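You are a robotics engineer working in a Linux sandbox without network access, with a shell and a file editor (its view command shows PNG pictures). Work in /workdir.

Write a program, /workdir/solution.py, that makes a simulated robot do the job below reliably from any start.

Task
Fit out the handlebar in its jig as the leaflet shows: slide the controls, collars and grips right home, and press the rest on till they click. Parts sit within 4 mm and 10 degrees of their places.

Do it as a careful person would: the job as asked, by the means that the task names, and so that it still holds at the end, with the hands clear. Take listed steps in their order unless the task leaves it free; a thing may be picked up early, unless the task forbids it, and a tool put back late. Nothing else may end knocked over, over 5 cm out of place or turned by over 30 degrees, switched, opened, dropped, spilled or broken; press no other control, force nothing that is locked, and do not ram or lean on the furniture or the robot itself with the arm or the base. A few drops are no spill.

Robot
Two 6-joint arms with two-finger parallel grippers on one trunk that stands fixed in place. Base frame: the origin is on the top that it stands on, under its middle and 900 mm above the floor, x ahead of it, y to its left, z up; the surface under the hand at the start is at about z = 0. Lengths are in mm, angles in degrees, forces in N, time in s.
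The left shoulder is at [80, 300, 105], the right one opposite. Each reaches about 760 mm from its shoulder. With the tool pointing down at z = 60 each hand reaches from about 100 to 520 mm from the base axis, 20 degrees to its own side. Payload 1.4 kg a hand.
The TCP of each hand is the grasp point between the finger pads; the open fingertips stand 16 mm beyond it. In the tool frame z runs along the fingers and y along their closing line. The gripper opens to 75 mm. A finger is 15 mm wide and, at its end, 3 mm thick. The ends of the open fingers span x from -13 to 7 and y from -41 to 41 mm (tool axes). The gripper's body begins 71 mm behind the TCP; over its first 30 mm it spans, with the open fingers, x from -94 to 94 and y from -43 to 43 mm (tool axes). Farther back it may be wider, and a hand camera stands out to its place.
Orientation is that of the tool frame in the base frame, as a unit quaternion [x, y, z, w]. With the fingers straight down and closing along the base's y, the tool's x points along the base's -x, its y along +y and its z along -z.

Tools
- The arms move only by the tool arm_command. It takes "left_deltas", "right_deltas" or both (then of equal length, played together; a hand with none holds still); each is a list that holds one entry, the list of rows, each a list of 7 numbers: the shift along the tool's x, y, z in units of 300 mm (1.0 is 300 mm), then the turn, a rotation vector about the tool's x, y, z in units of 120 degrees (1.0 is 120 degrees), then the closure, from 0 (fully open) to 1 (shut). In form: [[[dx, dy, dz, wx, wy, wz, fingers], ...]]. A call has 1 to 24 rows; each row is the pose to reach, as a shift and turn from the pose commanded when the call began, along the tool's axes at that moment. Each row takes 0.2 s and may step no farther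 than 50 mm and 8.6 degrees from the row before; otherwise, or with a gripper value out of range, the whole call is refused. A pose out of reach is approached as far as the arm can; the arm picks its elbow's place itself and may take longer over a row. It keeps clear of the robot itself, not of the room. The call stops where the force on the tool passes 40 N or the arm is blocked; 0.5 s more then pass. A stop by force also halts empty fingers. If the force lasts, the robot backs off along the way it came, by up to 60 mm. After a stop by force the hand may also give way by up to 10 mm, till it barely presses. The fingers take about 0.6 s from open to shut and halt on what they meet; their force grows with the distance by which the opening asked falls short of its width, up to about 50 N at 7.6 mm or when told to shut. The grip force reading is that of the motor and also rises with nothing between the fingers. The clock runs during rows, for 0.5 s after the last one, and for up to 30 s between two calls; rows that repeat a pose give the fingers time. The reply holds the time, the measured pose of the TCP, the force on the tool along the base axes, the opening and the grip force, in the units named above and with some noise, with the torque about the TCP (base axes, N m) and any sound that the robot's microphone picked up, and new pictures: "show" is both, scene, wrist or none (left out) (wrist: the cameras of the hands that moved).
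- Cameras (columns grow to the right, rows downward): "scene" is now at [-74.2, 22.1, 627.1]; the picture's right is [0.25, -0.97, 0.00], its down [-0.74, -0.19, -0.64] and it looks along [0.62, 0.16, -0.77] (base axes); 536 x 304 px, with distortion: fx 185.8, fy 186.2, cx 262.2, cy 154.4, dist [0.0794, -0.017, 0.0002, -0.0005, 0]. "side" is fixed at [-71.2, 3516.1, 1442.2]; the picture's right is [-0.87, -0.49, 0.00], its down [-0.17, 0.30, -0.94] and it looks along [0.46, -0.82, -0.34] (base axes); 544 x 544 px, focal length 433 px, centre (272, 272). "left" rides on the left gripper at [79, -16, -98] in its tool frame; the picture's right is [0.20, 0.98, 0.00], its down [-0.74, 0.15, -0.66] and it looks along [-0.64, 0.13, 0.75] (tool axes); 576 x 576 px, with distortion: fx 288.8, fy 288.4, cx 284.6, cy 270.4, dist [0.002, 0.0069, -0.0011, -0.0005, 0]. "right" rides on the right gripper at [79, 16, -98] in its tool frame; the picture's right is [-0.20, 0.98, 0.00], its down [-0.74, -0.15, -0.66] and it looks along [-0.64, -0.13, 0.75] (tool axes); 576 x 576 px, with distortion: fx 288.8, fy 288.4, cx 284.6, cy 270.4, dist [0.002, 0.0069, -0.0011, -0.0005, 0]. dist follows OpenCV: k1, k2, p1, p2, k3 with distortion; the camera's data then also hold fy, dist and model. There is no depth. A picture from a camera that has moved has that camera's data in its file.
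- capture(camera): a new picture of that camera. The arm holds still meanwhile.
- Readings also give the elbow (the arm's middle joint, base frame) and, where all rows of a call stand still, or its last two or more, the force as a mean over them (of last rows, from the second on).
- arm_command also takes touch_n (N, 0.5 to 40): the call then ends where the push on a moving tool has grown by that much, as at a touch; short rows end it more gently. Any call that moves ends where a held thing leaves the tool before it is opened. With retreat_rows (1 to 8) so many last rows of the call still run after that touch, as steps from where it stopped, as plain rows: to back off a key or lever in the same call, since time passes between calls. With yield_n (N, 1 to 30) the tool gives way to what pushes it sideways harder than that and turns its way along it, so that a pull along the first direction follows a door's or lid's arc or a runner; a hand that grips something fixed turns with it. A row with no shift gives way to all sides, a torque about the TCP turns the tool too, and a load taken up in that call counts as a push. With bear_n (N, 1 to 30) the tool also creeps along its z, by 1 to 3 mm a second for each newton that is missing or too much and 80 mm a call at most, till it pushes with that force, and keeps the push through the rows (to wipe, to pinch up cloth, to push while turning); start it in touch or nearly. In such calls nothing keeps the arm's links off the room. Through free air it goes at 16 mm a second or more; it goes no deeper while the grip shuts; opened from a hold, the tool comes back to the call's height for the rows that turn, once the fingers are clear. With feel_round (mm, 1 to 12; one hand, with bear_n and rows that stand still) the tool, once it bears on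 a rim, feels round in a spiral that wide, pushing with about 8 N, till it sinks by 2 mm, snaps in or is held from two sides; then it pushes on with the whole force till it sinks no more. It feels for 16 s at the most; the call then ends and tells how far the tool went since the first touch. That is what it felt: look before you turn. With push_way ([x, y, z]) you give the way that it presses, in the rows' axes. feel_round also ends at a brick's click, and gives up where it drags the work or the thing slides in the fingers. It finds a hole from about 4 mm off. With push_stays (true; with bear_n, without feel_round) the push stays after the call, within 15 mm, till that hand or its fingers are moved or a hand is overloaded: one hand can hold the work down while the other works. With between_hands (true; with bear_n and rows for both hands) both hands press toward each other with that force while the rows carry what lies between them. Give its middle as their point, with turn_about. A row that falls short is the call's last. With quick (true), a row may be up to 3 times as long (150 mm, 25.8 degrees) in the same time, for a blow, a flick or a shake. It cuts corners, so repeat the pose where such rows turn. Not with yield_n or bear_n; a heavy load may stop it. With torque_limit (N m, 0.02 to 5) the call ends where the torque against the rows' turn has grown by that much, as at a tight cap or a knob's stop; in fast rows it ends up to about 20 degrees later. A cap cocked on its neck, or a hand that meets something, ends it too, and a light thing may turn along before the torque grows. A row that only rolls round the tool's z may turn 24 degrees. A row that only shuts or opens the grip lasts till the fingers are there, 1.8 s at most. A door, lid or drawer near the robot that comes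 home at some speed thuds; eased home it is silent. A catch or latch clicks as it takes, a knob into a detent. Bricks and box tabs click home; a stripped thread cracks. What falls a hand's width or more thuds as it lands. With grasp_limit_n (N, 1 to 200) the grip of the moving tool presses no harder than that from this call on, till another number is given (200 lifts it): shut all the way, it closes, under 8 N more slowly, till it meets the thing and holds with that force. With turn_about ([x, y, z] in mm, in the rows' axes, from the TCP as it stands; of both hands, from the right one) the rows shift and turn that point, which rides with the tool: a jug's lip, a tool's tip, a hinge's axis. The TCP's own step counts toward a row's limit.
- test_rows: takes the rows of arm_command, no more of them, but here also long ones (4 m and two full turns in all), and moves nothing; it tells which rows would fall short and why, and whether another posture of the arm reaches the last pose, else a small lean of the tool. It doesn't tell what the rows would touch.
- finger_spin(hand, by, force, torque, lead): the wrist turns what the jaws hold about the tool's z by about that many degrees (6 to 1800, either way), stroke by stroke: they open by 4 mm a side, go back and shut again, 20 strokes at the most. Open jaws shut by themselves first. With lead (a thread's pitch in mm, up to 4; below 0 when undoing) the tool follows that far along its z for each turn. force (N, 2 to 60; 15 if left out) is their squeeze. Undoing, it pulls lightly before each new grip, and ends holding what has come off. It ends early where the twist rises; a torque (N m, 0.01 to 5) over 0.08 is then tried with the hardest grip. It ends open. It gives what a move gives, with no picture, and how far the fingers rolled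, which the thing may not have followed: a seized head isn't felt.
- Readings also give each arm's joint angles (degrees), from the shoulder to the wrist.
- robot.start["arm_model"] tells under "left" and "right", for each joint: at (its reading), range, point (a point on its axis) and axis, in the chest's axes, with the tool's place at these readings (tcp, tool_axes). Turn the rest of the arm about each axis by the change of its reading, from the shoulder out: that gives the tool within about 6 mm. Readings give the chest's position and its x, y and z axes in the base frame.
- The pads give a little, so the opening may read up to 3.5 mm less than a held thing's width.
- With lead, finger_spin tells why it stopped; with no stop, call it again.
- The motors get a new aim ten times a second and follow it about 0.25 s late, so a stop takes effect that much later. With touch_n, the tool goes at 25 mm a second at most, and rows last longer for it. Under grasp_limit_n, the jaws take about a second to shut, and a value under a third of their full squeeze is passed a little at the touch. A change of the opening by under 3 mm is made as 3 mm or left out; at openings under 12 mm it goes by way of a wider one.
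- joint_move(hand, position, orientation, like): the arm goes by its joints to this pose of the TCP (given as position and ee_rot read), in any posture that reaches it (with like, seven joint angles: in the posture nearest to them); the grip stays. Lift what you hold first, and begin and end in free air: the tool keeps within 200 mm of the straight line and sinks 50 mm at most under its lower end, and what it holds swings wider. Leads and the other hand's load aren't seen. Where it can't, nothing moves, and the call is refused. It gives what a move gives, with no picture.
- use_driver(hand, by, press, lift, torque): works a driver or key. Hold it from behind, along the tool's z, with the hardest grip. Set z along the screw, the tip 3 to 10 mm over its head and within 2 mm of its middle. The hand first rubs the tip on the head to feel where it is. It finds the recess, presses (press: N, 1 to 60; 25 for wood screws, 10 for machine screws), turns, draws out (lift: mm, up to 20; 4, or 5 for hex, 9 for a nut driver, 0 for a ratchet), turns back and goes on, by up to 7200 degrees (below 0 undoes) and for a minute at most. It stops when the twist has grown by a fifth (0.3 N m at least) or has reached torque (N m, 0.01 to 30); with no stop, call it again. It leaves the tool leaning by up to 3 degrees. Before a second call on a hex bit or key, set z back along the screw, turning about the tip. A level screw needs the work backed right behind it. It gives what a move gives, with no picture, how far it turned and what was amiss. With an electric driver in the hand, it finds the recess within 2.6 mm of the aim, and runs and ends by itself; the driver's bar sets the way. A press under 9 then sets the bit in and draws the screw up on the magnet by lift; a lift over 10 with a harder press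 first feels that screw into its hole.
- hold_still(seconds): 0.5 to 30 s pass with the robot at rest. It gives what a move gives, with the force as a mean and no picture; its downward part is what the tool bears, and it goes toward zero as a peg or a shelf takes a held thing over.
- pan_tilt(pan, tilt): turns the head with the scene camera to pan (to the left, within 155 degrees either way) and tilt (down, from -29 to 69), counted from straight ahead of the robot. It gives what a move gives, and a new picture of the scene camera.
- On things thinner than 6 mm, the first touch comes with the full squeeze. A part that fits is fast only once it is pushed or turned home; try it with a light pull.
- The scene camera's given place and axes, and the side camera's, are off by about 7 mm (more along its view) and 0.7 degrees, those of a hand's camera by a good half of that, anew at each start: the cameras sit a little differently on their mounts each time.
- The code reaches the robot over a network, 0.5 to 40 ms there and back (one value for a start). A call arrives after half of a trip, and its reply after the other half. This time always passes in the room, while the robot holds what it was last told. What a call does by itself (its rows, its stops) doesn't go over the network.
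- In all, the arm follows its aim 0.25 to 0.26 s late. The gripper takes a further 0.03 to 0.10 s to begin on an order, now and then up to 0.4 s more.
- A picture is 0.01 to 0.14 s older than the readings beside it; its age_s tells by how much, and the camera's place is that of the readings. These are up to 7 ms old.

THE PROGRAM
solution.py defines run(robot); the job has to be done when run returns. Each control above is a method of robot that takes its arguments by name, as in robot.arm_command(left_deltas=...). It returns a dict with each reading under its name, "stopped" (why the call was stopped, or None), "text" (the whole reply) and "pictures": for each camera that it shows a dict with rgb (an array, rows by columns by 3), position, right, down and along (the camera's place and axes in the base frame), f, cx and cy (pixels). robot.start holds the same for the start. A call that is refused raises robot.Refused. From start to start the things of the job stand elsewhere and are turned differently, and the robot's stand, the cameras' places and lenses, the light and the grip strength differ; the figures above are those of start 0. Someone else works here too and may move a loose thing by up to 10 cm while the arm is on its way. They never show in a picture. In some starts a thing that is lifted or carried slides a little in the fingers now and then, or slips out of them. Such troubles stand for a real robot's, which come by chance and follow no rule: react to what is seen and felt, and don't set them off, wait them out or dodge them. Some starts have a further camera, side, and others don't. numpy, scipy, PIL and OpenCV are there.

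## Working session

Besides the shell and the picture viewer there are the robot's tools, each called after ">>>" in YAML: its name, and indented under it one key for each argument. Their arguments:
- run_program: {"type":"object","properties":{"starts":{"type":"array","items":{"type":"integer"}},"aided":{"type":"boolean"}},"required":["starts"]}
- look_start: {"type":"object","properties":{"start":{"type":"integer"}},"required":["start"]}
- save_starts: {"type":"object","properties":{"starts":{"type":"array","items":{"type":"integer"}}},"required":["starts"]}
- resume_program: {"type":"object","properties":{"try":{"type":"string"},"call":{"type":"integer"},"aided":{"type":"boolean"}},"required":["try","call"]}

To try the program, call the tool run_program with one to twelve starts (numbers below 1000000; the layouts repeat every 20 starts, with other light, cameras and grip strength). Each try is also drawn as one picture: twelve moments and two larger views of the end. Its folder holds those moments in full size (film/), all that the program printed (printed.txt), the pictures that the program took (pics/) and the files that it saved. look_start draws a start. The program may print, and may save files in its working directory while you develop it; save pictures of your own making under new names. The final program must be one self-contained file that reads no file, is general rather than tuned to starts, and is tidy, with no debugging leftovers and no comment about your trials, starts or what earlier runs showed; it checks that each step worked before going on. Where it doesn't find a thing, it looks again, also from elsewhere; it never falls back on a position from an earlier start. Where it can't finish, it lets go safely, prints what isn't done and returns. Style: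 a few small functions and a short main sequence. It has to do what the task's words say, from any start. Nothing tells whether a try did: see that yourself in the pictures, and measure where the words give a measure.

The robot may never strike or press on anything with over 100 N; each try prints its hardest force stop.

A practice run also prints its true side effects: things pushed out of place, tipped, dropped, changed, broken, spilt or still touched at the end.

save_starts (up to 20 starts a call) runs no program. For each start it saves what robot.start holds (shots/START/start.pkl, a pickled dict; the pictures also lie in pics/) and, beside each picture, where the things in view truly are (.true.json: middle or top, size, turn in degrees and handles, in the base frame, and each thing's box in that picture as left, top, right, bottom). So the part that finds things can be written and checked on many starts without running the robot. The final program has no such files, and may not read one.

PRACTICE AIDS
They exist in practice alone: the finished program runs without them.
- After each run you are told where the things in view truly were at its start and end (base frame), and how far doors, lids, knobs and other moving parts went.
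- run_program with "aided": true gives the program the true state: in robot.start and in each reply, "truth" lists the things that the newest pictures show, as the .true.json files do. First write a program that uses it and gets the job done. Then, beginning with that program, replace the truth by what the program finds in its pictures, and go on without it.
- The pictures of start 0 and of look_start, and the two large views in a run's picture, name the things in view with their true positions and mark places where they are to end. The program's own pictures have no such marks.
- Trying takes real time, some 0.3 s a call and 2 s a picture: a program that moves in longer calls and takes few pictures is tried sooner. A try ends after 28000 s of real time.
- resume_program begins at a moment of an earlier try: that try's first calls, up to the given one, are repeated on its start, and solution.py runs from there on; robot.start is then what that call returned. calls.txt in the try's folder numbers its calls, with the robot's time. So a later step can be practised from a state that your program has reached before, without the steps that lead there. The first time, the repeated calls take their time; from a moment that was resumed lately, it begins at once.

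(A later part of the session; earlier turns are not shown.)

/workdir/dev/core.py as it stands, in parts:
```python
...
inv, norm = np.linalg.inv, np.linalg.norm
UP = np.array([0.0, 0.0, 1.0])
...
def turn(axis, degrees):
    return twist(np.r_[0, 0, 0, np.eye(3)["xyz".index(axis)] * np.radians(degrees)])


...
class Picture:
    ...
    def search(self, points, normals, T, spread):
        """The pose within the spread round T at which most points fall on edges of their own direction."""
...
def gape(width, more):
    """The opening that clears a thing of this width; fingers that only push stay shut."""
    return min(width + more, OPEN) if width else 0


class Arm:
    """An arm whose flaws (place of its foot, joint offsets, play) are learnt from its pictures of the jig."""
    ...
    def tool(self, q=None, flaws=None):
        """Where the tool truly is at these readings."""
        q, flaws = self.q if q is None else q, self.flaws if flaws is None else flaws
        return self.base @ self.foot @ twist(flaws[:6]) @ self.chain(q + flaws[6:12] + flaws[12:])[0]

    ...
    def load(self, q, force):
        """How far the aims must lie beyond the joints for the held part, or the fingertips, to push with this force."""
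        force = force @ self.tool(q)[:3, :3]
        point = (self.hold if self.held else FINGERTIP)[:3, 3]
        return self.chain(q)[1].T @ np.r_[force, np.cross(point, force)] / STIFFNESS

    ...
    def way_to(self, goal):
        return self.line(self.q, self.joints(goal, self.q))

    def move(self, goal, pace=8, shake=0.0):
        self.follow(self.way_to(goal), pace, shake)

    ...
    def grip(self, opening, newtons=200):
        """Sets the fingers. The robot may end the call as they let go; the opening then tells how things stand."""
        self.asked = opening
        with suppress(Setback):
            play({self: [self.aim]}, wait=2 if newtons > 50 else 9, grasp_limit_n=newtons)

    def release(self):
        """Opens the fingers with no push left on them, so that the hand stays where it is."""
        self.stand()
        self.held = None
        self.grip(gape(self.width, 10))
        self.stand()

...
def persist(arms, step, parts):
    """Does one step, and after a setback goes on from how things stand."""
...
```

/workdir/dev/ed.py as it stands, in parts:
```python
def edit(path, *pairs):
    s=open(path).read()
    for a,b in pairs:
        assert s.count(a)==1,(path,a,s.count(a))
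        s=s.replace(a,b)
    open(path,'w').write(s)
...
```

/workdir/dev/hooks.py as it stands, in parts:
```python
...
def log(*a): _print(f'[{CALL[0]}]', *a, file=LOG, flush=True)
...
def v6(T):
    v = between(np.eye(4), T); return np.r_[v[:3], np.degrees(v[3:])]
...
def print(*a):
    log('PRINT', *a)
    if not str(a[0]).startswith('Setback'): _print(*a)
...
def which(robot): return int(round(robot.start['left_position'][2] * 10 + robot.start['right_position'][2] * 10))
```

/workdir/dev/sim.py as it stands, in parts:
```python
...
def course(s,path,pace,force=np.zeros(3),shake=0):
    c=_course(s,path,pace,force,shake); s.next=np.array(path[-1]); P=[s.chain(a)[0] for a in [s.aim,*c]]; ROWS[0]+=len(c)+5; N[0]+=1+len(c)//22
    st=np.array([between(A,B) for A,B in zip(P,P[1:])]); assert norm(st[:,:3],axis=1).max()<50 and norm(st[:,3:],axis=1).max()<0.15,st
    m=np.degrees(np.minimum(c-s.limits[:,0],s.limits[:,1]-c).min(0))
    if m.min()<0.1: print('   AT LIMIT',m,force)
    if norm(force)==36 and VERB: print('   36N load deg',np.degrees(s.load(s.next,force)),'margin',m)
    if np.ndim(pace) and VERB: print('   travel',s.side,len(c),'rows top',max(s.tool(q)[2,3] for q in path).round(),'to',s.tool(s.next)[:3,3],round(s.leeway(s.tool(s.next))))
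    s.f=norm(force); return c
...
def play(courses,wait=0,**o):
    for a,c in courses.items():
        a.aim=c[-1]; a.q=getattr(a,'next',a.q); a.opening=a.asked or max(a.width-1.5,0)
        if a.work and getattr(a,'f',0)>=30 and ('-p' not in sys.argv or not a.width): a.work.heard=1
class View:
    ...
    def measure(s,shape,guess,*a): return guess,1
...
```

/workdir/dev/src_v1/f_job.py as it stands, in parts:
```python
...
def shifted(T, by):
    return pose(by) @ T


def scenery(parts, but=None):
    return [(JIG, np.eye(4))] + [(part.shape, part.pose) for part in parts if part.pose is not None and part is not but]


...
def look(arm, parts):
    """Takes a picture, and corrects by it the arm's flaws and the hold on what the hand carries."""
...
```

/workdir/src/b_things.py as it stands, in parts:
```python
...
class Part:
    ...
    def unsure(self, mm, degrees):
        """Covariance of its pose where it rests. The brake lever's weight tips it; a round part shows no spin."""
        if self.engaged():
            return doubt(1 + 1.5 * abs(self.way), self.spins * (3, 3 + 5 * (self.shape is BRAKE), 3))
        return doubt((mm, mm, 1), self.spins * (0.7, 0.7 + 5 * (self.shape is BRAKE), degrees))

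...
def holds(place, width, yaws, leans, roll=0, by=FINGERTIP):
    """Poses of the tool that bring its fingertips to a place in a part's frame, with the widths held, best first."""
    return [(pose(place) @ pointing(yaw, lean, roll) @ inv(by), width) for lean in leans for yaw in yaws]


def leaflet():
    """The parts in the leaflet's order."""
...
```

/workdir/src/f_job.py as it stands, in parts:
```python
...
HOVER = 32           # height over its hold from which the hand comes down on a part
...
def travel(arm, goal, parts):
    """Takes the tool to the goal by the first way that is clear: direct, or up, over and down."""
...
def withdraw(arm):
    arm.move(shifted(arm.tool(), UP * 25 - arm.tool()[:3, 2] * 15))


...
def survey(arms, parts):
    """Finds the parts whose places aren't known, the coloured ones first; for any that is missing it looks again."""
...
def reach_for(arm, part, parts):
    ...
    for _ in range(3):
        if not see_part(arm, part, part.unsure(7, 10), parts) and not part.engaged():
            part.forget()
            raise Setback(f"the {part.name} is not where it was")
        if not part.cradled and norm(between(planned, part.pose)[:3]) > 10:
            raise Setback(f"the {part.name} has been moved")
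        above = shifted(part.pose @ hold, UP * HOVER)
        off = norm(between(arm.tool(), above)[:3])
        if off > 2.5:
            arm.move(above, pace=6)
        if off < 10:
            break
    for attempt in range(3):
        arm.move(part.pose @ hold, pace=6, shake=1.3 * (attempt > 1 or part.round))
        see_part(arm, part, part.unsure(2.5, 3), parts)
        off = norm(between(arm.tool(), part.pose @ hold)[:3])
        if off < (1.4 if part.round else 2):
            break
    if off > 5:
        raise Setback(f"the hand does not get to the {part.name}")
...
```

```bash
cd /workdir; cat src/c_picture.py src/d_arm.py; cat dev/hooks.py dev/full.py
```

```text
# ---------------------------------------------------------------- pictures

class Picture:
    """An undistorted picture of a hand camera. Poses and points are in the camera's axes."""

    def __init__(self, shot):
        self.f = np.array([shot["f"], shot.get("fy", shot["f"])])
        self.centre = np.array([shot["cx"], shot["cy"]]) - 0.5
        self.size = shot["rgb"].shape[1::-1]
        K = np.array([[self.f[0], 0, self.centre[0]], [0, self.f[1], self.centre[1]], [0, 0, 1]])
        maps = cv2.initUndistortRectifyMap(K, np.array(shot.get("dist", np.zeros(5))), None, K, self.size, cv2.CV_32FC1)
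        self.rgb = cv2.remap(shot["rgb"], *maps, cv2.INTER_CUBIC, borderMode=cv2.BORDER_REPLICATE)
        tone = cv2.GaussianBlur(np.sqrt(self.rgb.astype(np.float32) + 10), (0, 0), 0.7)
        self.gx, self.gy = cv2.Scharr(tone, -1, 1, 0) / 32, cv2.Scharr(tone, -1, 0, 1) / 32
        xx, yy, xy = (self.gx ** 2).sum(2), (self.gy ** 2).sum(2), (self.gx * self.gy).sum(2)
        grain = np.dstack([xx - yy, 2 * xy]) / (xx + yy + 0.1)[..., None]
        self.grain = {blur: cv2.GaussianBlur(grain, (0, 0), blur) for blur in (4, 2, 1)}

    def project(self, points):
        return points[..., :2] / np.maximum(points[..., 2:], 1e-3) * self.f + self.centre

    def likeness(self, colour, width):
        """How like the colour each pixel is, in patches up to this width. The brightest grey is taken for white."""
        rgb, colour = cv2.GaussianBlur(self.rgb.astype(np.float32), (0, 0), 1) + 8, np.float32(colour)
        rgb /= rgb[rgb.min(2) >= np.percentile(rgb.min(2), 85)].mean(0)
        value = rgb.max(2)
        tint = ((rgb / value[..., None] - colour / colour.max()) ** 2).sum(2)
        like = np.exp(-tint / 0.07 - np.log(value / colour.max()) ** 2 / 0.3)
        return cv2.morphologyEx(like, cv2.MORPH_TOPHAT, np.ones((width, width)))

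    def uncovered(self, blockers):
        """1 for each pixel that shows none of the blockers, else 0."""
        mask = np.ones(self.size[::-1], np.float32)
        for shape, T in blockers:
            quads = carry(T, shape.quads[shape.facing(inv(T)[:3, 3])])
            for quad in np.int32(self.project(quads[(quads[..., 2] > 5).all(1)]).round()):
                cv2.fillConvexPoly(mask, quad, 0)
        return mask

    def visible(self, group, T, others):
        """Outline points of a group of (shape, pose) at T that are in plain view, with the edges' normals."""
        placed, found = [(shape, T @ at) for shape, at in group], []
        for shape, at in placed:
            points, ways = shape.outline(inv(at)[:3, 3], 3.5 / self.f[0])
            found.append(np.c_[carry(at, points), ways @ at[:3, :3].T])
        found = np.concatenate(found)
        pixels = self.project(found[:, :3])
        found = found[(found[:, 2] > 30) & ((pixels > 5) & (pixels < np.subtract(self.size, 6))).all(1)]
        points, ways = np.hsplit(found[~hidden(found[:, :3], placed + others)], 2)
        along = unit(ways[:, :2] * points[:, 2:] - points[:, :2] * ways[:, 2:])
        return carry(inv(T), points), np.c_[-along[:, 1], along[:, 0]]

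    def slopes(self, points, normals, T):
        """How many pixels each point moves along its normal as T shifts and turns."""
        seen = carry(T, points)
        slope = normals * self.f / seen[:, 2:]
        slope = np.c_[slope, -(slope * seen[:, :2]).sum(1) / seen[:, 2]] @ T[:3, :3]
        return np.c_[slope, np.cross(points, slope)]

    def search(self, points, normals, T, spread):
        """The pose within the spread round T at which most points fall on edges of their own direction."""
        keep, root = slice(None, None, 1 + len(points) // 200), np.linalg.cholesky(spread)
        points, (a, b), J = points[keep], normals[keep].T, self.slopes(points, normals, T)[keep] @ root
        moves = np.concatenate([np.tile(np.eye(3)[:, None], (1, len(points), 1)), np.cross(np.eye(3)[:, None], points)])
        moves, best = root.T @ (moves @ T[:3, :3].T).reshape(6, -1), np.zeros((1, 6))
        for blur, jitter, share in ((4, 30, 1.1), (4, 4, 0.5), (2, 2, 0.5), (2, 1, 0.5), (1, 0.7, 0.5), (1, 0.4, 0.5)):
            steps = np.linalg.cholesky(inv(np.eye(6) / share ** 2 + J.T @ J / len(J) / jitter ** 2))
            tries = np.r_[best, best[RANDOM.integers(len(best), size=1000)] + RANDOM.normal(size=(1000, 6)) @ steps.T]
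            pixels = self.project(np.float32(carry(T, points) + (tries @ moves).reshape(len(tries), -1, 3)))
            grain = cv2.remap(self.grain[blur], np.float32(pixels), None, cv2.INTER_LINEAR)
            score = (grain[..., 0] * (a * a - b * b) + grain[..., 1] * 2 * a * b).mean(1) - 0.003 * (tries ** 2).sum(1)
            best = tries[np.argsort(-score)[:60]]
        return T @ twist(root @ best[0])

    def nearest_edges(self, pixels, normals, reach):
        """How far along each normal the likeliest edge lies, and its strength."""
        steps = np.arange(-np.ceil(reach) - 1, np.ceil(reach) + 1.5)
        places = (pixels[:, None] + steps[:, None] * normals[:, None]).astype(np.float32)
        gx, gy = (cv2.remap(g, places, None, cv2.INTER_LINEAR) for g in (self.gx, self.gy))
        a, b = normals.T[..., None, None]
        strength = np.maximum(norm(gx * a + gy * b, axis=2) - norm(gx * b - gy * a, axis=2), 0)
        before, here, after = strength[:, :-2], strength[:, 1:-1], strength[:, 2:]
        offset = steps[1:-1] + np.clip((before - after) / np.minimum(2 * (before - 2 * here + after), -1e-9), -1, 1)
        merit = ((here >= before) & (here > after)) * np.sqrt(here) * np.exp(-(offset / reach) ** 2)
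        best = np.arange(len(pixels)), merit.argmax(1)
        return offset[best], here[best] * (merit[best] > 0)

    def fit(self, group, guess, spread, others):
        """Pose of a rigid group, its covariance, and the share of its outline that the picture bears out."""
        T, prior = guess, inv(spread)
        for stage, reach in enumerate((None, 4, 3, 2, 2, 1.5, 1.5)):
            if stage in (0, 1, 4):
                shown = self.visible(group, T, others)
                if len(shown[0]) >= 12:
                    points, normals = shown
                elif stage == 0:
                    return guess, spread, 0.0
            if reach is None:
                T = self.search(points, normals, T, spread)
                continue
            pixels = self.project(carry(T, points))
            offset, strength = self.nearest_edges(pixels, normals, reach)
            for _ in range(3):
                miss = offset + ((pixels - self.project(carry(T, points))) * normals).sum(1)
                J = self.slopes(points, normals, T)
                weight = np.minimum(strength / 0.3, 1) / (1 + (3 * miss / reach) ** 2) / 2
                information = prior + J.T @ (J * weight[:, None])
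                T = T @ twist(np.linalg.solve(information, J.T @ (weight * miss) + prior @ between(T, guess)))
        return T, inv(information), np.mean((abs(miss) < 1) & (strength > 0.1))


# ---------------------------------------------------------------- arms

JOINTS = [0, 1, 3, 4, 5, 6]
STIFFNESS = np.repeat([80e3, 10e3], 3)                   # of the joints, in N mm a radian
PLAY = np.radians([0.3, 0.3, 0.3, 0.5, 0.5, 0.7])        # what a joint's reading is off by from move to move
OPEN = 75.0


class Setback(Exception):
    """A step did not work."""


def friction(q):
    """How far friction keeps each joint behind its aim; the shoulder's grows with its load."""
    return np.radians([0.35, 0.85 + 0.75 * np.sin(q[1]), 0.9, 0.75, 0.78, 0.75])


def gape(width, more):
    """The opening that clears a thing of this width; fingers that only push stay shut."""
    return min(width + more, OPEN) if width else 0


class Arm:
    """An arm whose flaws (place of its foot, joint offsets, play) are learnt from its pictures of the jig."""

    def __init__(self, robot, side, parts):
        self.robot, self.side, self.parts, self.other = robot, side, parts, None
        self.outward = 1 if side == "left" else -1
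        model = robot.start["arm_model"][side]
        self.rest, self.ranges = np.radians(model["at"])[JOINTS], np.radians(model["range"])[JOINTS]
        pivots = np.array(model["point"])[JOINTS]
        self.axes, self.pivots = unit(np.array(model["axis"])[JOINTS]), pivots - pivots[0]
        self.tcp = pose(model["tcp"] - pivots[0], Rotation.from_matrix(np.transpose(model["tool_axes"])).as_matrix())
        self.foot = pose(pivots[0] + robot.start["chest position"])
        self.base, self.located = pose((-280, 0, TABLE)), False
        self.flaws = np.zeros(18)
        self.spread = np.diag(np.r_[30, 30, 12, np.radians([0.7, 0.7, 5] + [2] * 6), PLAY] ** 2)
        self.q, self.aim, self.lag, self.sag = self.rest, self.rest, np.zeros(6), np.zeros(6)
        self.asked, self.work, self.held, self.hold, self.width = OPEN, None, None, np.eye(4), 0
        self.note(robot.start)
        self.mount = self.find_mount(robot.start["pictures"][side])

    def note(self, reply):
        """Takes over the readings; the play of each joint that has moved is unknown again."""
        q = np.radians(reply[self.side + "_joint angles"])[JOINTS]
        self.read = pose(reply[self.side + "_position"], Rotation.from_quat(reply[self.side + "_ee_rot"]).as_matrix())
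        kept = np.r_[np.ones(12), np.exp(-abs(q - self.q) / np.radians(6))]
        self.flaws *= kept
        self.spread = self.spread * np.outer(kept, kept) + np.diag((1.02 - kept ** 2) * np.r_[np.zeros(12), PLAY] ** 2)
        self.spread[:6, :6] += doubt(0.1, 0.01)
        self.q, self.opening, self.force = q, reply[self.side + "_opening"], np.array(reply[self.side + "_force"])

    def find_mount(self, shot):
        """Where the camera truly sits on the tool, from how it sees the fingers."""
        axes = Rotation.from_matrix(np.c_[shot["right"], shot["down"], shot["along"]]).as_matrix()
        guess = inv(pose(shot["position"], axes)) @ self.read
        beyond = [(Shape(box(-110, 20, 90, -101, -50)), guess)]
        return inv(Picture(shot).fit(fingers(self.opening), guess, doubt(4, 0.3), beyond)[0])

    @property
    def limits(self):
        """The readings that the joints can reach: an offset may bring a joint's hard stop into its range."""
        return np.clip(self.ranges + (-0.035, 0.035) - self.flaws[6:12, None], *np.hsplit(self.ranges, 2))

    def chain(self, q):
        """The tool's pose from the foot at these joint angles, and its Jacobian in the tool's axes."""
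        T, axes, pivots = np.eye(4), [], []
        for axis, pivot, angle in zip(self.axes, self.pivots, q - self.rest):
            axes.append(T[:3, :3] @ axis)
            pivots.append(carry(T, pivot))
            R = cv2.Rodrigues(axis * angle)[0]
            T = T @ pose(pivot - R @ pivot, R)
        T = T @ self.tcp
        return T, np.c_[np.cross(axes, T[:3, 3] - pivots) @ T[:3, :3], axes @ T[:3, :3]].T

    def tool(self, q=None, flaws=None):
        """Where the tool truly is at these readings."""
        q, flaws = self.q if q is None else q, self.flaws if flaws is None else flaws
        return self.base @ self.foot @ twist(flaws[:6]) @ self.chain(q + flaws[6:12] + flaws[12:])[0]

    def joints(self, goal, near=None):
        """The readings at which the tool is at the goal; at a joint's limit it gives up its turn first."""
        offsets, goal = self.flaws[6:12] + self.flaws[12:], inv(self.base @ self.foot @ twist(self.flaws[:6])) @ goal
        bearing = self.axes[0, 2] * np.arctan2(goal[1, 3], goal[0, 3])
        q = np.array([bearing, 0.4, 1.8, 0.9, 1.57, 0]) if near is None else near
        weight, (low, high) = np.repeat([1, 20], 3), self.limits.T + [[0.02], [-0.02]]
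        for _ in range(30):
            T, J = self.chain(q + offsets)
            J, miss = J * weight[:, None], between(T, goal) * weight
            step = np.linalg.solve(J.T @ J + np.eye(6), J.T @ miss)
            J[:, ((q <= low) & (step < 0)) | ((q >= high) & (step > 0))] = 0
            step = np.linalg.solve(J.T @ J + np.eye(6), J.T @ miss)
            q = np.clip(q + step * min(1, 0.4 / (abs(step).max() + 1e-9)), low, high)
            if abs(step).max() < 1e-3:
                break
        return q

    def leeway(self, goal, force=np.zeros(3)):
        """Degrees left to the nearest joint limit with the tool pushing at the goal; below 0 if it is out of reach.

        An elbow that is nearly straight counts as near its limit.
        """
        q = self.joints(goal)
        miss, aims = between(self.tool(q), goal), np.array([q, q + self.load(q, force)])
        left = min(np.min([aims - self.limits[:, 0], self.limits[:, 1] - aims]), q[2] / 4 - 0.05)
        return np.degrees(left - norm(miss[3:])) - norm(miss[:3])

    def line(self, first, last):
        """Joint angles from first to last that take the tool along a straight line and turn it evenly."""
        start, goal = self.tool(first), self.tool(last)
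        way, path = between(start, goal), []
        for share in np.linspace(0, 1, 2 + int(norm(way[:3]) / 12 + abs(last - first).max() / 0.15)):
            q = first + share * (last - first)
            T = start @ twist(share * way)
            path.append(self.joints(T if norm(way[3:]) < 0.3 else pose(T[:3, 3], self.tool(q)[:3, :3]), q))
        return path

    def load(self, q, force):
        """How far the aims must lie beyond the joints for the held part, or the fingertips, to push with this force."""
        force = force @ self.tool(q)[:3, :3]
        point = (self.hold if self.held else FINGERTIP)[:3, 3]
        return self.chain(q)[1].T @ np.r_[force, np.cross(point, force)] / STIFFNESS

    def course(self, path, pace, force=np.zeros(3), shake=0.0):
        """Aims, one for each row, that lead through the joint angles of the path at pace mm a row.

        Each lies ahead by what friction and the push take. A fading shake at the end frees the joints of friction.
        """
        q, aims, paces, band = self.q, [self.aim], [], friction(path[-1])
        for goal, speed in zip(path, np.broadcast_to(pace, len(path))):
            load = self.sag + self.load(goal, force)
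            for there in np.linspace(q, goal, 2 + int(abs(goal - q).max() / 0.03))[1:]:
                self.lag, q = np.clip(self.lag + 20 * (there - q), -band, band), there
                aims.append(q + load + self.lag)
                paces.append(speed)
        poses = [self.chain(aim)[0] for aim in aims]
        steps = np.array([between(A, B) for A, B in zip(poses, poses[1:])])
        cost = np.maximum(norm(steps[:, :3], axis=1) / paces, norm(steps[:, 3:], axis=1) / 0.12)
        cost = np.cumsum(np.r_[0, cost + 1e-6])
        marks = np.linspace(0, cost[-1], 2 + int(cost[-1]))[1:]
        aims = list(np.transpose([np.interp(marks, cost, column) for column in np.transpose(aims)]))
        if shake:
            swings = np.linspace(shake, 0.85, 6) * np.tile([1, -1], 3)
            aims += [q + load + swing * band * [1, 1, -1, 1, 1, 1] for swing in swings.repeat(2)] + [q + load]
< truncated lines 258-296 >
...elf.aim]}, wait=2 if newtons > 50 else 9, grasp_limit_n=newtons)

    def release(self):
        """Opens the fingers with no push left on them, so that the hand stays where it is."""
        self.stand()
        self.held = None
        self.grip(gape(self.width, 10))
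        self.stand()

    def learn(self, picture, group, others):
        """Corrects the flaws by a fit of the group, which stands in the world but may have been nudged."""
        def view(flaws):
            return inv(self.tool(flaws=flaws) @ self.mount)
        guess, fits = view(self.flaws), []
        J = np.transpose([between(guess, view(self.flaws + 1e-4 * e)) / 1e-4 for e in np.eye(18)])
        for nudged in (0, 1):
            before = self.spread + nudged * np.pad(doubt((4, 4, 2), (0.3, 0.3, 0.8)), (0, 12))
            T, left, quality = picture.fit(group, guess, J @ before @ J.T, others)
            fits.append((quality - 0.07 * nudged, T, left, before))
            if quality > 0.65:
                break
        quality, T, left, before = max(fits, key=lambda fit: fit[0])
        if quality > 0.45:
            spread = J @ before @ J.T
            gain = before @ J.T @ inv(spread)
            for _ in range(3):
                self.flaws = self.flaws + gain @ between(view(self.flaws), T)
            self.spread = before - gain @ (spread - left) @ gain.T
        return quality


def take_in(arms, reply):
    """Notes the readings, and puts clicks and pops down to the parts that these arms work on.

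    A pop from a part that was never pressed comes from its nearest neighbour, which then has to be fitted again.
    """
    sounds = str(reply.get("heard"))
    for arm in arms:
        arm.note(reply)
        arm.other.note(reply)
        if arm.work:
            arm.work.heard += sounds.count("snap") / len(arms)
        suspects = [part for part in arm.parts[::-1] if part.heard or (part is arm.work and part.presses)]
        if "pop" in sounds and suspects:
            part = min(suspects, key=lambda part: 0 if part is arm.work else norm(between(part.home, arm.tool())[:3]))
            part.heard = max(part.heard - sounds.count("pop") / len(arms), 0)
            if part.fitted:
                part.fitted, part.caught = False, part.on_bar


def play(courses, wait=0, **options):
    """Takes one arm or both through their aims and then waits so many rows."""
    count, robot = max(map(len, courses.values())) + wait, next(iter(courses)).robot
    for first in range(0, count, 24):
        aims = {arm: [course[min(i, len(course) - 1)] for i in range(first, min(first + 24, count))]
                for arm, course in courses.items()}
        try:
            reply = robot.arm_command(**{arm.side + "_deltas": [arm.rows(aims[arm])] for arm in courses}, **options)
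        except robot.Refused as refusal:
            raise Setback(f"a move was refused ({refusal})")
        take_in(courses, reply)
        for arm in courses:
            arm.aim = aims[arm][-1]
            if reply["stopped"] or "out of reach" in reply["text"]:
                arm.stand()
        if reply["stopped"]:
            raise Setback("the hand was stopped")
    return reply


# ================= dev hooks
import pickle, time, traceback
np.set_printoptions(precision=1, suppress=True, linewidth=220)
LOG = open('log.txt', 'w'); REC = []; FITS = []; CALL = [0]; LAST = {'r': {}}; ARMS = {}; TRUTH = {}
_print = print
def log(*a): _print(f'[{CALL[0]}]', *a, file=LOG, flush=True)
SHAPES = {id(v): k for k, v in list(globals().items()) if isinstance(v, Shape)}; SHAPES.update({id(v): k for k, v in FINGERS.items()})
class Spy:
    def __init__(s, robot): s.robot, s.start, s.Refused = robot, robot.start, robot.Refused
    def __getattr__(s, name):
        def call(**kw):
            CALL[0] += 1
            t = time.time(); r = getattr(s.robot, name)(**kw); LAST['r'] = r; r['wall'] = (t, time.time())
            r['aims'] = {k: (a.aim.copy(), a.sag.copy()) for k, a in ARMS.items()}
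            REC.append((name, kw, {k: ({c: {a: b for a, b in p.items() if a != 'rgb'} for c, p in v.items()} if k == 'pictures' else v) for k, v in r.items()}))
            extra = [l for l in r['text'].split('\n') if l.strip() and not l.startswith(('time', 'left_', 'right_', 'chest', 'head pan', 'left joints', 'right joints', 'stops so far'))]
            if extra or name != 'arm_command': log('TEXT', name[:5], ' | '.join(extra)[:130], 'F', r['left_force'], r['right_force'])
            if CALL[0] % 100 == 0: dump()
            return r
        return call
_init = Arm.__init__
def init(s, robot, side, parts): _init(s, robot, side, parts); ARMS[side] = s
Arm.__init__ = init
_fit = Picture.fit
def fit_(s, group, guess, spread, others):
    out = _fit(s, group, guess, spread, others); nm = lambda g: [(SHAPES.get(id(a), 'GRIP'), T) for a, T in g]
    if not LAST.get('finding'): FITS.append(dict(call=CALL[0], group=nm(group), guess=guess, spread=spread, others=nm(others), out=out))
    return out
Picture.fit = fit_
def v6(T):
    v = between(np.eye(4), T); return np.r_[v[:3], np.degrees(v[3:])]
def truth(part):
    key = part.name.split()[-1]
    c = [t for t in LAST['r'].get('truth') or [] if key in t['name'] and (key not in ('grip', 'display') or t['name'].split()[-1] == key)]
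    c.sort(key=lambda t: norm(np.array(t['centre']) - [250, 70, 94] - part.pose[:3, 3]))
    if not c: return ''
    sk = carry(part.pose, part.shape.skin); mid = (sk.min(0) + sk.max(0)) / 2
    return f"true-est {np.array(c[0]['centre']) - [250, 70, 94] - mid} yaw {c[0]['yaw']} tilt {c[0]['tilt']}"
def tell(arm, part, tag):
    qs = ' '.join(('j' if f['group'][0][0] == 'JIG' else '') + '%d' % (100 * f['out'][2]) for f in FITS[-5:] if f['call'] == CALL[0])
    rel = np.r_[part.pose[:3, 3] - part.home[:3, 3], v6(pose(R=part.pose[:3, :3] @ part.home[:3, :3].T))[3:]]
    log(f"{tag} {part.name} q {qs} rel", rel, 'tcp', carry(inv(part.pose), arm.tool()[:3, 3]), 'f', arm.force, 'op', arm.opening, truth(part))
def wrap(name, after=None, before=None):
    f = globals()[name]
    def g(*a, **k):
        if before: before(*a, **k)
        try: out = f(*a, **k)
        except Setback as e: log('SETBACK in', name, e); raise
        if after: after(out, *a, **k)
        return out
    globals()[name] = g
wrap('see_held', lambda out, arm, *a: tell(arm, arm.held, 'held'))
wrap('see_part', lambda out, arm, part, *a: tell(arm, part, 'seen' if out else 'UNSEEN'))
def found(out, part, *a):
    LAST['finding'] = False
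    if not out: return log('MISSING', part.name)
    e = min((part.pose[:2, 3] - np.subtract(v, (250, 70)) for k, v in KNOWN.items() if k == part.name or 'signal' in k and 'signal' in part.name), key=norm)
    log('found', part.name, e, round((heading(part.pose) - heading(part.home) + 180) % 360 - 180))
wrap('find', found, lambda *a: LAST.update(finding=True))
def planned(out, arm, part, parts):
    if not LAST.pop('reach', 0) or not out[0]: return
    hold, w = part.choices()[out[1]]
    log('PLAN', part.name, arm.side, 't', LAST['r'].get('time'), 'lean', round(np.degrees(np.arccos(-hold[2, 2]))), 'yaw', [round(np.degrees(np.arctan2(-T[0, 1], T[1, 1]))) for T in (part.pose @ hold, out[2] @ hold)], w, 'merit %.2f' % out[0], '' if out[2] is part.home else 'RELAY %s -> %s tip %s'%(part.pose[:2,3],out[2][:2,3],(hold@FINGERTIP)[:2,3]))
wrap('plan_hold', planned); wrap('reach_for', None, lambda *a: LAST.update(reach=1))
def tried(c, part, view):
    miss, ray = part.pose[:3, 3] - part.before_home(1.3)[:3, 3], unit(part.pose[:3, 3] - view.camera[:3, 3]); side = unit(np.cross(ray, UP))
    if not part.on_bar: log('TRY', part.name, '|', 0, int(c), part.tries, part.heard, '%.1f %.1f %.1f' % (miss @ ray, miss @ side, miss @ np.cross(side, ray)), '| [0. 0.]', truth(part), 'z', part.pose[2, 3].round(1))
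wrap('has_caught', tried)
for _n in ('pick', 'thread', 'slide', 'press', 'let_go', 'insert', 'recover', 'survey', 'park', 'inspect', 'put_away', 'back_up', 'straighten', 'lay_down', 'drag'):
    if _n in globals(): wrap(_n, None, None if _n == 'park' else lambda *a, _n=_n: log('>>', _n))
def print(*a):
    log('PRINT', *a)
    if not str(a[0]).startswith('Setback'): _print(*a)
def dump():
    pickle.dump(dict(rec=REC, fits=FITS), open('rec.pkl', 'wb'))
KNOWN = {'light switch': (386, 102), 'bell': (378, 212), 'throttle': (320, -200), 'brake lever': (290, 292), 'right collar': (240, -204), 'left collar': (240, 308), 'right grip': (382, -254),
         'left grip': (382, 358), 'right end cap': (240, -252), 'left end cap': (240, 356), 'display': (378, 158), 'cover': (308, -276), 'key': (360, -174), 'lamp': (379, 267), 'right signal': (336, -142), 'left signal': (388, -142)}
main = globals().get('run')
def run(robot):
    t0 = time.process_time()
    try: experiment(Spy(robot))
    except Exception: log(traceback.format_exc()); _print(traceback.format_exc()[-200:])
    log('END cpu', time.process_time() - t0, 'time', LAST['r'].get('time')); dump()
def which(robot): return int(round(robot.start['left_position'][2] * 10 + robot.start['right_position'][2] * 10))
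def experiment(robot):
    main(robot)
    r = robot.capture(camera='scene')
    for t in r.get('truth') or []:
        if any(k in t['name'] for k in ('brake', 'board', 'jig', 'leaflet')): log('FINAL', t['name'], t['centre'], t['size'], t['yaw'], t['tilt'])
    log('FINAL tilts', [(t['name'].split()[-1], t['tilt']) for t in r.get('truth') or [] if t['centre'][2] > 80 and abs(t['centre'][0] - 270) < 70])
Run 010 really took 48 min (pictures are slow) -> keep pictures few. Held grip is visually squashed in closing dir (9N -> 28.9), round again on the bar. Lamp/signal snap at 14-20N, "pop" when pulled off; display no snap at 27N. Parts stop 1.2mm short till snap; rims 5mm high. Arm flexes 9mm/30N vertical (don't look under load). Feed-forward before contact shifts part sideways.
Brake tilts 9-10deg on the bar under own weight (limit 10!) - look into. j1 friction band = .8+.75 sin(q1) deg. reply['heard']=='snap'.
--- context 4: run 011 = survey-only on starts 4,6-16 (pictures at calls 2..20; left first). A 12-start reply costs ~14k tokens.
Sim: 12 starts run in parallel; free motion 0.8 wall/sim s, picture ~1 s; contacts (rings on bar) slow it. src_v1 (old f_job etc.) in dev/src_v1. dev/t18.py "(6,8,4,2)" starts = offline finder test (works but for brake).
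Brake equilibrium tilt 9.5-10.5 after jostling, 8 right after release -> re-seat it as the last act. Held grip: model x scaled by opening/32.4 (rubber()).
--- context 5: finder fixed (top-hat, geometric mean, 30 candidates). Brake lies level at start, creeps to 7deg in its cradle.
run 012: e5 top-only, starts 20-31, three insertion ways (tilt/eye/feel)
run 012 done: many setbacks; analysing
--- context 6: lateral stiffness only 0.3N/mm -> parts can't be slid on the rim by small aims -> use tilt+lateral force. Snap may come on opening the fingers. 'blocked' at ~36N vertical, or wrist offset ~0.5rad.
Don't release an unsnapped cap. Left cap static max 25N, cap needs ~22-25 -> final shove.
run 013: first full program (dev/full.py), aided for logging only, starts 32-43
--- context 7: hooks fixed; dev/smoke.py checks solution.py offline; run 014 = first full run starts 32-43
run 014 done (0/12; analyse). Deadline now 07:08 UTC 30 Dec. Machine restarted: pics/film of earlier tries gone
```

```bash
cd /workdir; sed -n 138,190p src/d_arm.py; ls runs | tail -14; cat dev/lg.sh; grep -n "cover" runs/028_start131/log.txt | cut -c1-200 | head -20
```

```text
        poses = [self.chain(aim)[0] for aim in aims]
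        steps = np.array([between(A, B) for A, B in zip(poses, poses[1:])])
        cost = np.maximum(norm(steps[:, :3], axis=1) / paces, norm(steps[:, 3:], axis=1) / 0.12)
        cost = np.cumsum(np.r_[0, cost + 1e-6])
        marks = np.linspace(0, cost[-1], 2 + int(cost[-1]))[1:]
        aims = list(np.transpose([np.interp(marks, cost, column) for column in np.transpose(aims)]))
        if shake:
            swings = np.linspace(shake, 0.85, 6) * np.tile([1, -1], 3)
            aims += [q + load + swing * band * [1, 1, -1, 1, 1, 1] for swing in swings.repeat(2)] + [q + load]
            self.lag = np.zeros(6)
        return np.clip(aims, *self.limits.T)

    def rows(self, aims):
        start, scale = self.chain(self.aim)[0], np.repeat([300, np.radians(120)], 3)
        return [[*map(float, between(start, self.chain(aim)[0]) / scale), 1 - self.asked / OPEN] for aim in aims]

    def follow(self, path, pace, shake=0.0):
        """Moves through free air, and learns from where the joints come to rest how far they hang."""
        play({self: self.course(path, pace, shake=shake)}, wait=3)
        miss, band = self.aim - self.q - self.sag, friction(self.q) * (0.1 if shake else 1.3)
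        self.lag = np.clip(miss, -band, band)
        miss = miss - self.lag
        if abs(miss).max() > np.radians(1.5):
            self.stand()
        else:
            self.sag = np.clip(self.sag + np.clip(0.7 * miss, -0.005, 0.005), -0.015, 0.015)
        if abs(miss).max() > np.radians(3) and norm(self.chain(self.q)[1][:3] @ miss) > 12:
            raise Setback("the hand met something on its way")

    def way_to(self, goal):
        return self.line(self.q, self.joints(goal, self.q))

    def move(self, goal, pace=8, shake=0.0):
        self.follow(self.way_to(goal), pace, shake)

    def stand(self):
        """Sets the aims of both arms on the joints as they stand: a stop leaves them at a pose that isn't told."""
        for arm in (self, self.other):
            arm.aim, arm.lag = arm.q, np.zeros(6)
        at, turned = self.read[:3, 3].tolist(), Rotation.from_matrix(self.read[:3, :3]).as_quat().tolist()
        with suppress(self.robot.Refused):
            take_in([self], self.robot.joint_move(hand=self.side, position=at, orientation=turned))

    def grip(self, opening, newtons=200):
        """Sets the fingers. The robot may end the call as they let go; the opening then tells how things stand."""
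        self.asked = opening
        with suppress(Setback):
            play({self: [self.aim]}, wait=2 if newtons > 50 else 9, grasp_limit_n=newtons)

    def release(self):
        """Opens the fingers with no push left on them, so that the hand stays where it is."""
        self.stand()
        self.held = None
027_start120
027_start86
028_start121
028_start122
028_start123
028_start124
028_start125
028_start126
028_start127
028_start128
028_start129
028_start130
028_start131
028_start132
#!/bin/bash
# lg.sh run lo hi [step]
awk -v lo=$2 -v hi=$3 '{n=$1; gsub(/[][]/,"",n); if (n+0>=lo && n+0<=hi) print}' /workdir/runs/$1/log.txt | grep -v -E "survey|TEXT stops so far: [0-9]+$" | sed 's/light switch/switch/; s/brake lever/brake/; s/right /R/; s/left /L/; s/  */ /g; s/\[ /[/g; s/true-est/d/; s/\.0 tilt/ t/; s/yaw //' | cut -c1-${W:-190}
12:[24] found cover [-0.7  1.1] 0
77:[136] found cover [0.1 1.3] 0
221:[367] PLAN cover right t 742.0 lean 20 yaw [0, 0] 53.8 merit 0.72 
222:[369] seen cover q 96 rel [  55.8 -347.7  -92.3   -0.3   -0.5    0.2] tcp [-7.3  8.4 56.1] f [ 0.8 -0.5  1.2] op 65.9 true-est [-3.8  1.6 -0.9] yaw -90.0 tilt 0
223:[372] UNSEEN cover q 19 rel [  55.8 -347.7  -92.3   -0.3   -0.5    0.2] tcp [-4.8 -2.5 24.5] f [-0.5  0.3  1.3] op 65.9 true-est [ -2.8 -25.4  17.1] yaw -28.0 tilt 90
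224:[374] UNSEEN cover q 19 rel [  55.8 -347.7  -92.3   -0.3   -0.5    0.2] tcp [-3.3  1.2 24.4] f [1.  0.  1.5] op 65.9 true-est [ -2.8 -20.4  17.1] yaw -19.0 tilt 90
225:[376] UNSEEN cover q 17 rel [  55.8 -347.7  -92.3   -0.3   -0.5    0.2] tcp [-4.3  3.  24.2] f [-1.4  0.4 -0.7] op 65.9 true-est [ -2.8 -19.4  17.1] yaw -7.0 tilt 90
226:[377] SETBACK in pick the fingers missed the cover
227:[377] PRINT Setback: the fingers missed the cover.
228:[377] >> recover
231:[399] MISSING cover
232:[417] MISSING cover
233:[417] MISSING cover
234:[435] MISSING cover
235:[435] MISSING cover
236:[435] PRINT Giving up: the cover could not be found.
238:[435] >> recover
241:[438] >> recover
243:[443] PRINT Not fitted: cover, key, lamp, right signal, left signal
```

```bash
cd /workdir; cat > dev/t101.py <<'E'
import re,glob,sys,numpy as np
rows=[]
for d in sorted(glob.glob('runs/02[2378]_*')):
    L=open(d+'/log.txt').read().split('\n')
    for i,l in enumerate(L):
        if ' PLAN ' in l:
            name=re.search(r'PLAN (.*?) (left|right) t',l).group(1)
            seq=[]
            for m in L[i+1:i+14]:
                if ' seen ' in m or 'UNSEEN' in m:
                    t=np.array(re.search(r'tcp \[(.*?)\]',m).group(1).split(),float); seq.append((int(m[1:m.index(']')]),t,'UNSEEN' in m))
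                elif 'TEXT' in m: continue
                else: break
            if len(seq)>=2:
                z=seq[-1][1][2]; hv=[s for s in seq if s[1][2]>z+15]; lo=[s for s in seq if s[1][2]<=z+15]
                if hv and lo: rows.append((d[5:],name,len(hv),len(lo),hv[-1][1]-lo[-1][1],lo[0][1]-lo[-1][1],any(s[2] for s in lo)))
print(len(rows))
h=np.array([np.hypot(*r[4][:2]) for r in rows]); l=np.array([np.hypot(*r[5][:2]) for r in rows])
for a,b in ((0,2.5),(2.5,4),(4,6),(6,8),(8,10),(10,30)):
    k=(h>=a)&(h<b); print(a,b,k.sum(),np.percentile(l[k],[50,90,100]).round(1) if k.any() else '')
print([ (r[0],r[1]) for r in rows if r[6]])
import collections
print(collections.Counter(r[2] for r in rows),collections.Counter(r[3] for r in rows))
E
python dev/t101.py
python - <<'E'
import pickle,numpy as np
np.set_printoptions(precision=1,suppress=True)
R=pickle.load(open('/workdir/runs/028_start131/rec.pkl','rb'))['rec']
for i in range(366,376):
    n,kw,r=R[i-1]; print(i,n,len(kw.get('right_deltas',[[]])[0]),r['right_position'],r['right_force'],r['right_joint angles'],r.get('heard'),r['stopped'])
E
```

```text
756
0 2.5 206 [1.2 3.4 6.1]
2.5 4 223 [1.2 3.5 6.2]
4 6 208 [ 1.6  3.6 11.4]
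6 8 88 [1.7 3.9 5.5]
8 10 25 [2.2 4.6 5. ]
10 30 6 [2.  2.8 3.2]
[('022_start83', 'right end cap'), ('023_start93', 'right signal'), ('027_start100', 'left end cap'), ('027_start86', 'lamp'), ('028_start127', 'right signal'), ('028_start127', 'right signal'), ('028_start131', 'cover')]
Counter({1: 741, 2: 14, 3: 1}) Counter({3: 389, 1: 198, 2: 167, 4: 2})
366 arm_command 0 [222.0, -355.3, 182.8] [0.6, 0.9, -1.1] [-22.6, -27.8, 0.0, 111.6, 79.8, 76.3, -41.4] None None
367 arm_command 0 [222.1, -355.2, 182.9] [0.9, 0.9, -0.9] [-22.6, -27.8, 0.0, 111.5, 79.8, 76.2, -41.4] None None
368 arm_command 9 [302.6, -267.0, 68.9] [0.8, -0.4, 0.8] [7.9, -14.6, 0.0, 130.1, 43.7, 92.0, 6.4] None None
369 arm_command 2 [302.7, -267.1, 68.9] [0.8, -0.5, 1.2] [7.9, -14.6, 0.0, 130.1, 43.7, 92.0, 6.5] None None
370 arm_command 6 [304.8, -270.2, 68.3] [-0.9, 1.2, 1.4] [7.4, -14.4, 0.0, 130.2, 43.2, 92.1, 5.5] None None
371 arm_command 10 [306.1, -277.5, 37.3] [-0.3, -0.4, 1.0] [7.2, -12.3, 0.0, 136.0, 35.1, 94.2, 4.7] None None
372 arm_command 2 [306.1, -277.5, 37.2] [-0.5, 0.3, 1.3] [7.2, -12.3, 0.0, 136.0, 35.1, 94.2, 4.7] None None
373 arm_command 5 [307.4, -273.8, 37.0] [0.9, -0.4, 2.5] [7.1, -12.3, 0.0, 136.1, 34.5, 92.9, 4.8] None None
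374 arm_command 2 [307.4, -273.8, 36.9] [1.0, 0.0, 1.5] [7.1, -12.3, 0.0, 136.1, 34.5, 92.9, 4.8] None None
375 arm_command 18 [306.3, -272.0, 36.3] [0.5, -0.2, -0.1] [7.4, -12.3, 0.0, 136.1, 34.7, 92.9, 5.7] None None
```

```bash
cd /workdir; python dev/rp.py /tmp/a.png 0.8 2 028_start131:369 028_start131:372 2>&1 | tail -2
```

```text
(no output)
```

View /tmp/a.png

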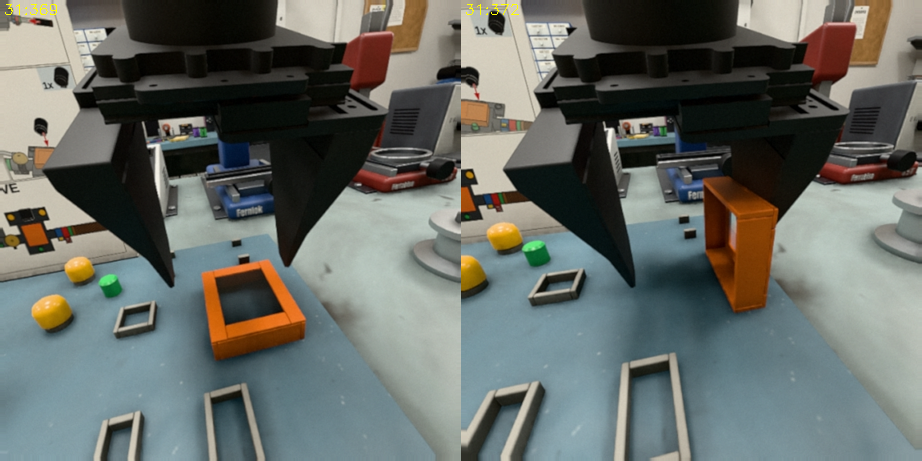

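```bash
cd /workdir; cp -r src dev/src_v10; python - <<'E'
exec(open('/workdir/dev/ed.py').read())
edit('src/f_job.py',("""        if off > 2.5:
            arm.move(above, pace=6)
        if off < 10:
            break""","""        if off > 2.5:
            arm.move(above, pace=6, shake=1.3 * (off > 4))
        if off < 7:
            break"""))
edit('dev/hooks.py',("r['left_force'], r['right_force'])","r.get('left_force'), r.get('right_force'))"))
E
cat > dev/br.py <<'E'
def experiment(robot):
    parts = leaflet()
    arms = [Arm(robot, side, parts) for side in ("right", "left")]
    arms[0].other, arms[1].other = arms[::-1]
    with suppress(Setback):
        survey(arms, parts)
    by = {p.name: p for p in parts}
    for name in ('bell', 'brake lever', 'left collar'):
        by[name].due = True
        persist(arms, [by[name]], parts)
    arm, part = arms[1], by['brake lever']
    def state(tag):
        view = look(arm, parts)
        T, q = view.measure(part.shape, part.pose, part.unsure(2.5, 3), scenery(parts, part))
        tr = [t for t in LAST['r'].get('truth') or [] if 'brake' in t['name']] or [dict(tilt=-1, centre=0, size=0, yaw=0)]
        log('STATE', tag, 'true', tr[0]['tilt'], tr[0]['centre'], tr[0]['yaw'], 'seen %.1f' % np.degrees(np.arccos(T[2, 2])), v6(inv(part.home) @ T), 'q %.2f' % q)
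    V = {'A': [(-5, (-2, 0, -1), 1.2)], 'B': [(-5, (2, 0, -1), 1.2)],
         'C': [(-8, (-2, 0, -1), 1.2), (0, (-3, 0, -1), 0)], 'D': [(-8, (2, 0, -1), 1.2), (0, (3, 0, -1), 0)],
         'E': [(-10, (0, 0, -3), 1.2)], 'F': [(-5, (-4, 0, -2), 1.2)], 'G': [(-5, (4, 0, -2), 1.2)]}
    hold, arm.width = part.holds[0]
    order = list('ABCDEFG') * 2
    shift = which(robot) % 7
    arm.work, arm.asked = None, gape(arm.width, 16)
    travel(arm, shifted(part.pose @ hold, UP * HOVER), parts)
    state('start')
    for key in order[shift:] + order[:shift]:
        try:
            arm.asked = gape(arm.width, 16)
            arm.move(shifted(part.pose @ hold, UP * HOVER), pace=6)
            arm.move(part.pose @ hold, pace=6)
            state('low')
            arm.move(part.pose @ hold, pace=6)
            arm.grip(0, newtons=7)
            start = arm.tool()
            for angle, force, shake in V[key]:
                play({arm: arm.course(arm.way_to(turn("y", angle) @ start), 1, np.array(force), shake=shake)}, wait=1)
            log('TURNED', key, v6(arm.tool() @ inv(start)))
            state(key + 'held')
            arm.release()
            withdraw(arm)
            state(key + 'free')
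        except Setback as e:
            log('FAILED', key, e); arm.release(); withdraw(arm)
E
./mk.sh br; export OMP_NUM_THREADS=1 OPENBLAS_NUM_THREADS=1; timeout 500 python dev/sim.py br 0 2>&1 | tail -5; ls -t /tmp/*/log.txt log.txt 2>/dev/null | head -3; head -30 dev/sim.py | cut -c1-160
```

```text
t41 n24 PLAN bell left t None lean 15 yaw [-90, -90] 37.2 merit 0.55 
t83 n50 PLAN brake lever left t None lean 36 yaw [-90, -90] 58.2 merit 0.00 
t125 n75 PLAN left collar left t None lean 30 yaw [-90, -90] 31.4 merit 0.06 
sim s 456.6 calls 263 cpu 3.388396978378296
# offline kinematic stand-in: perfect arm, no pictures; checks planning only.  usage: sim.py exp [start]
import pickle,time,sys,os
os.chdir('/tmp')
exec(open('/workdir/dev/core.py').read())
class R:
    start=pickle.load(open('/workdir/shots/%s/start.pkl'%(sys.argv[2] if len(sys.argv)>2 else 0),'rb')); Refused=Exception
_course=Arm.course; ROWS=[0]; N=[0]
def course(s,path,pace,force=np.zeros(3),shake=0):
    c=_course(s,path,pace,force,shake); s.next=np.array(path[-1]); P=[s.chain(a)[0] for a in [s.aim,*c]]; ROWS[0]+=len(c)+5; N[0]+=1+len(c)//22
    st=np.array([between(A,B) for A,B in zip(P,P[1:])]); assert norm(st[:,:3],axis=1).max()<50 and norm(st[:,3:],axis=1).max()<0.15,st
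    m=np.degrees(np.minimum(c-s.limits[:,0],s.limits[:,1]-c).min(0))
    if m.min()<0.1: print('   AT LIMIT',m,force)
    if norm(force)==36 and VERB: print('   36N load deg',np.degrees(s.load(s.next,force)),'margin',m)
    if np.ndim(pace) and VERB: print('   travel',s.side,len(c),'rows top',max(s.tool(q)[2,3] for q in path).round(),'to',s.tool(s.next)[:3,3],round(s.leeway(s.t
    s.f=norm(force); return c
Arm.course=course; VERB='-v' in sys.argv
def play(courses,wait=0,**o):
    for a,c in courses.items():
        a.aim=c[-1]; a.q=getattr(a,'next',a.q); a.opening=a.asked or max(a.width-1.5,0)
        if a.work and getattr(a,'f',0)>=30 and ('-p' not in sys.argv or not a.width): a.work.heard=1
class View:
    def __init__(s,arm): ROWS[0]+=4; N[0]+=1; s.camera=arm.tool()@arm.mount
    def measure(s,shape,guess,*a): return guess,1
    def shown(s,*a): return 1
def stand(s): ROWS[0]+=4; N[0]+=1; s.aim=s.q
Arm.stand=stand
def see_jig(*a): pass
def has_caught(*a): return True
def find_jig(arm,view): arm.base=pose((-250,-70,TABLE)); arm.located=True
def find(p,*a): p.pose=pose(np.r_[np.subtract(KNOWN[p.name],(250,70)),0],p.home[:3,:3])@p.lying; return True
```

```bash
cd /workdir; tail -5 /tmp/log.txt | cut -c1-200; grep "PLAN brake" runs/028_*/log.txt | cut -c1-150 | head -4
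```

```text
runs/028_start121/log.txt:[150] PLAN brake lever left t 319.8 lean 34 yaw [-90, -90] 58.2 merit 0.00 
runs/028_start122/log.txt:[150] PLAN brake lever left t 329.1 lean 36 yaw [-91, -90] 58.2 merit 0.00 
runs/028_start123/log.txt:[140] PLAN brake lever left t 299.8 lean 36 yaw [-90, -90] 58.2 merit 0.00 
runs/028_start124/log.txt:[142] PLAN brake lever left t 307.6 lean 34 yaw [-90, -90] 58.2 merit 0.00 
```

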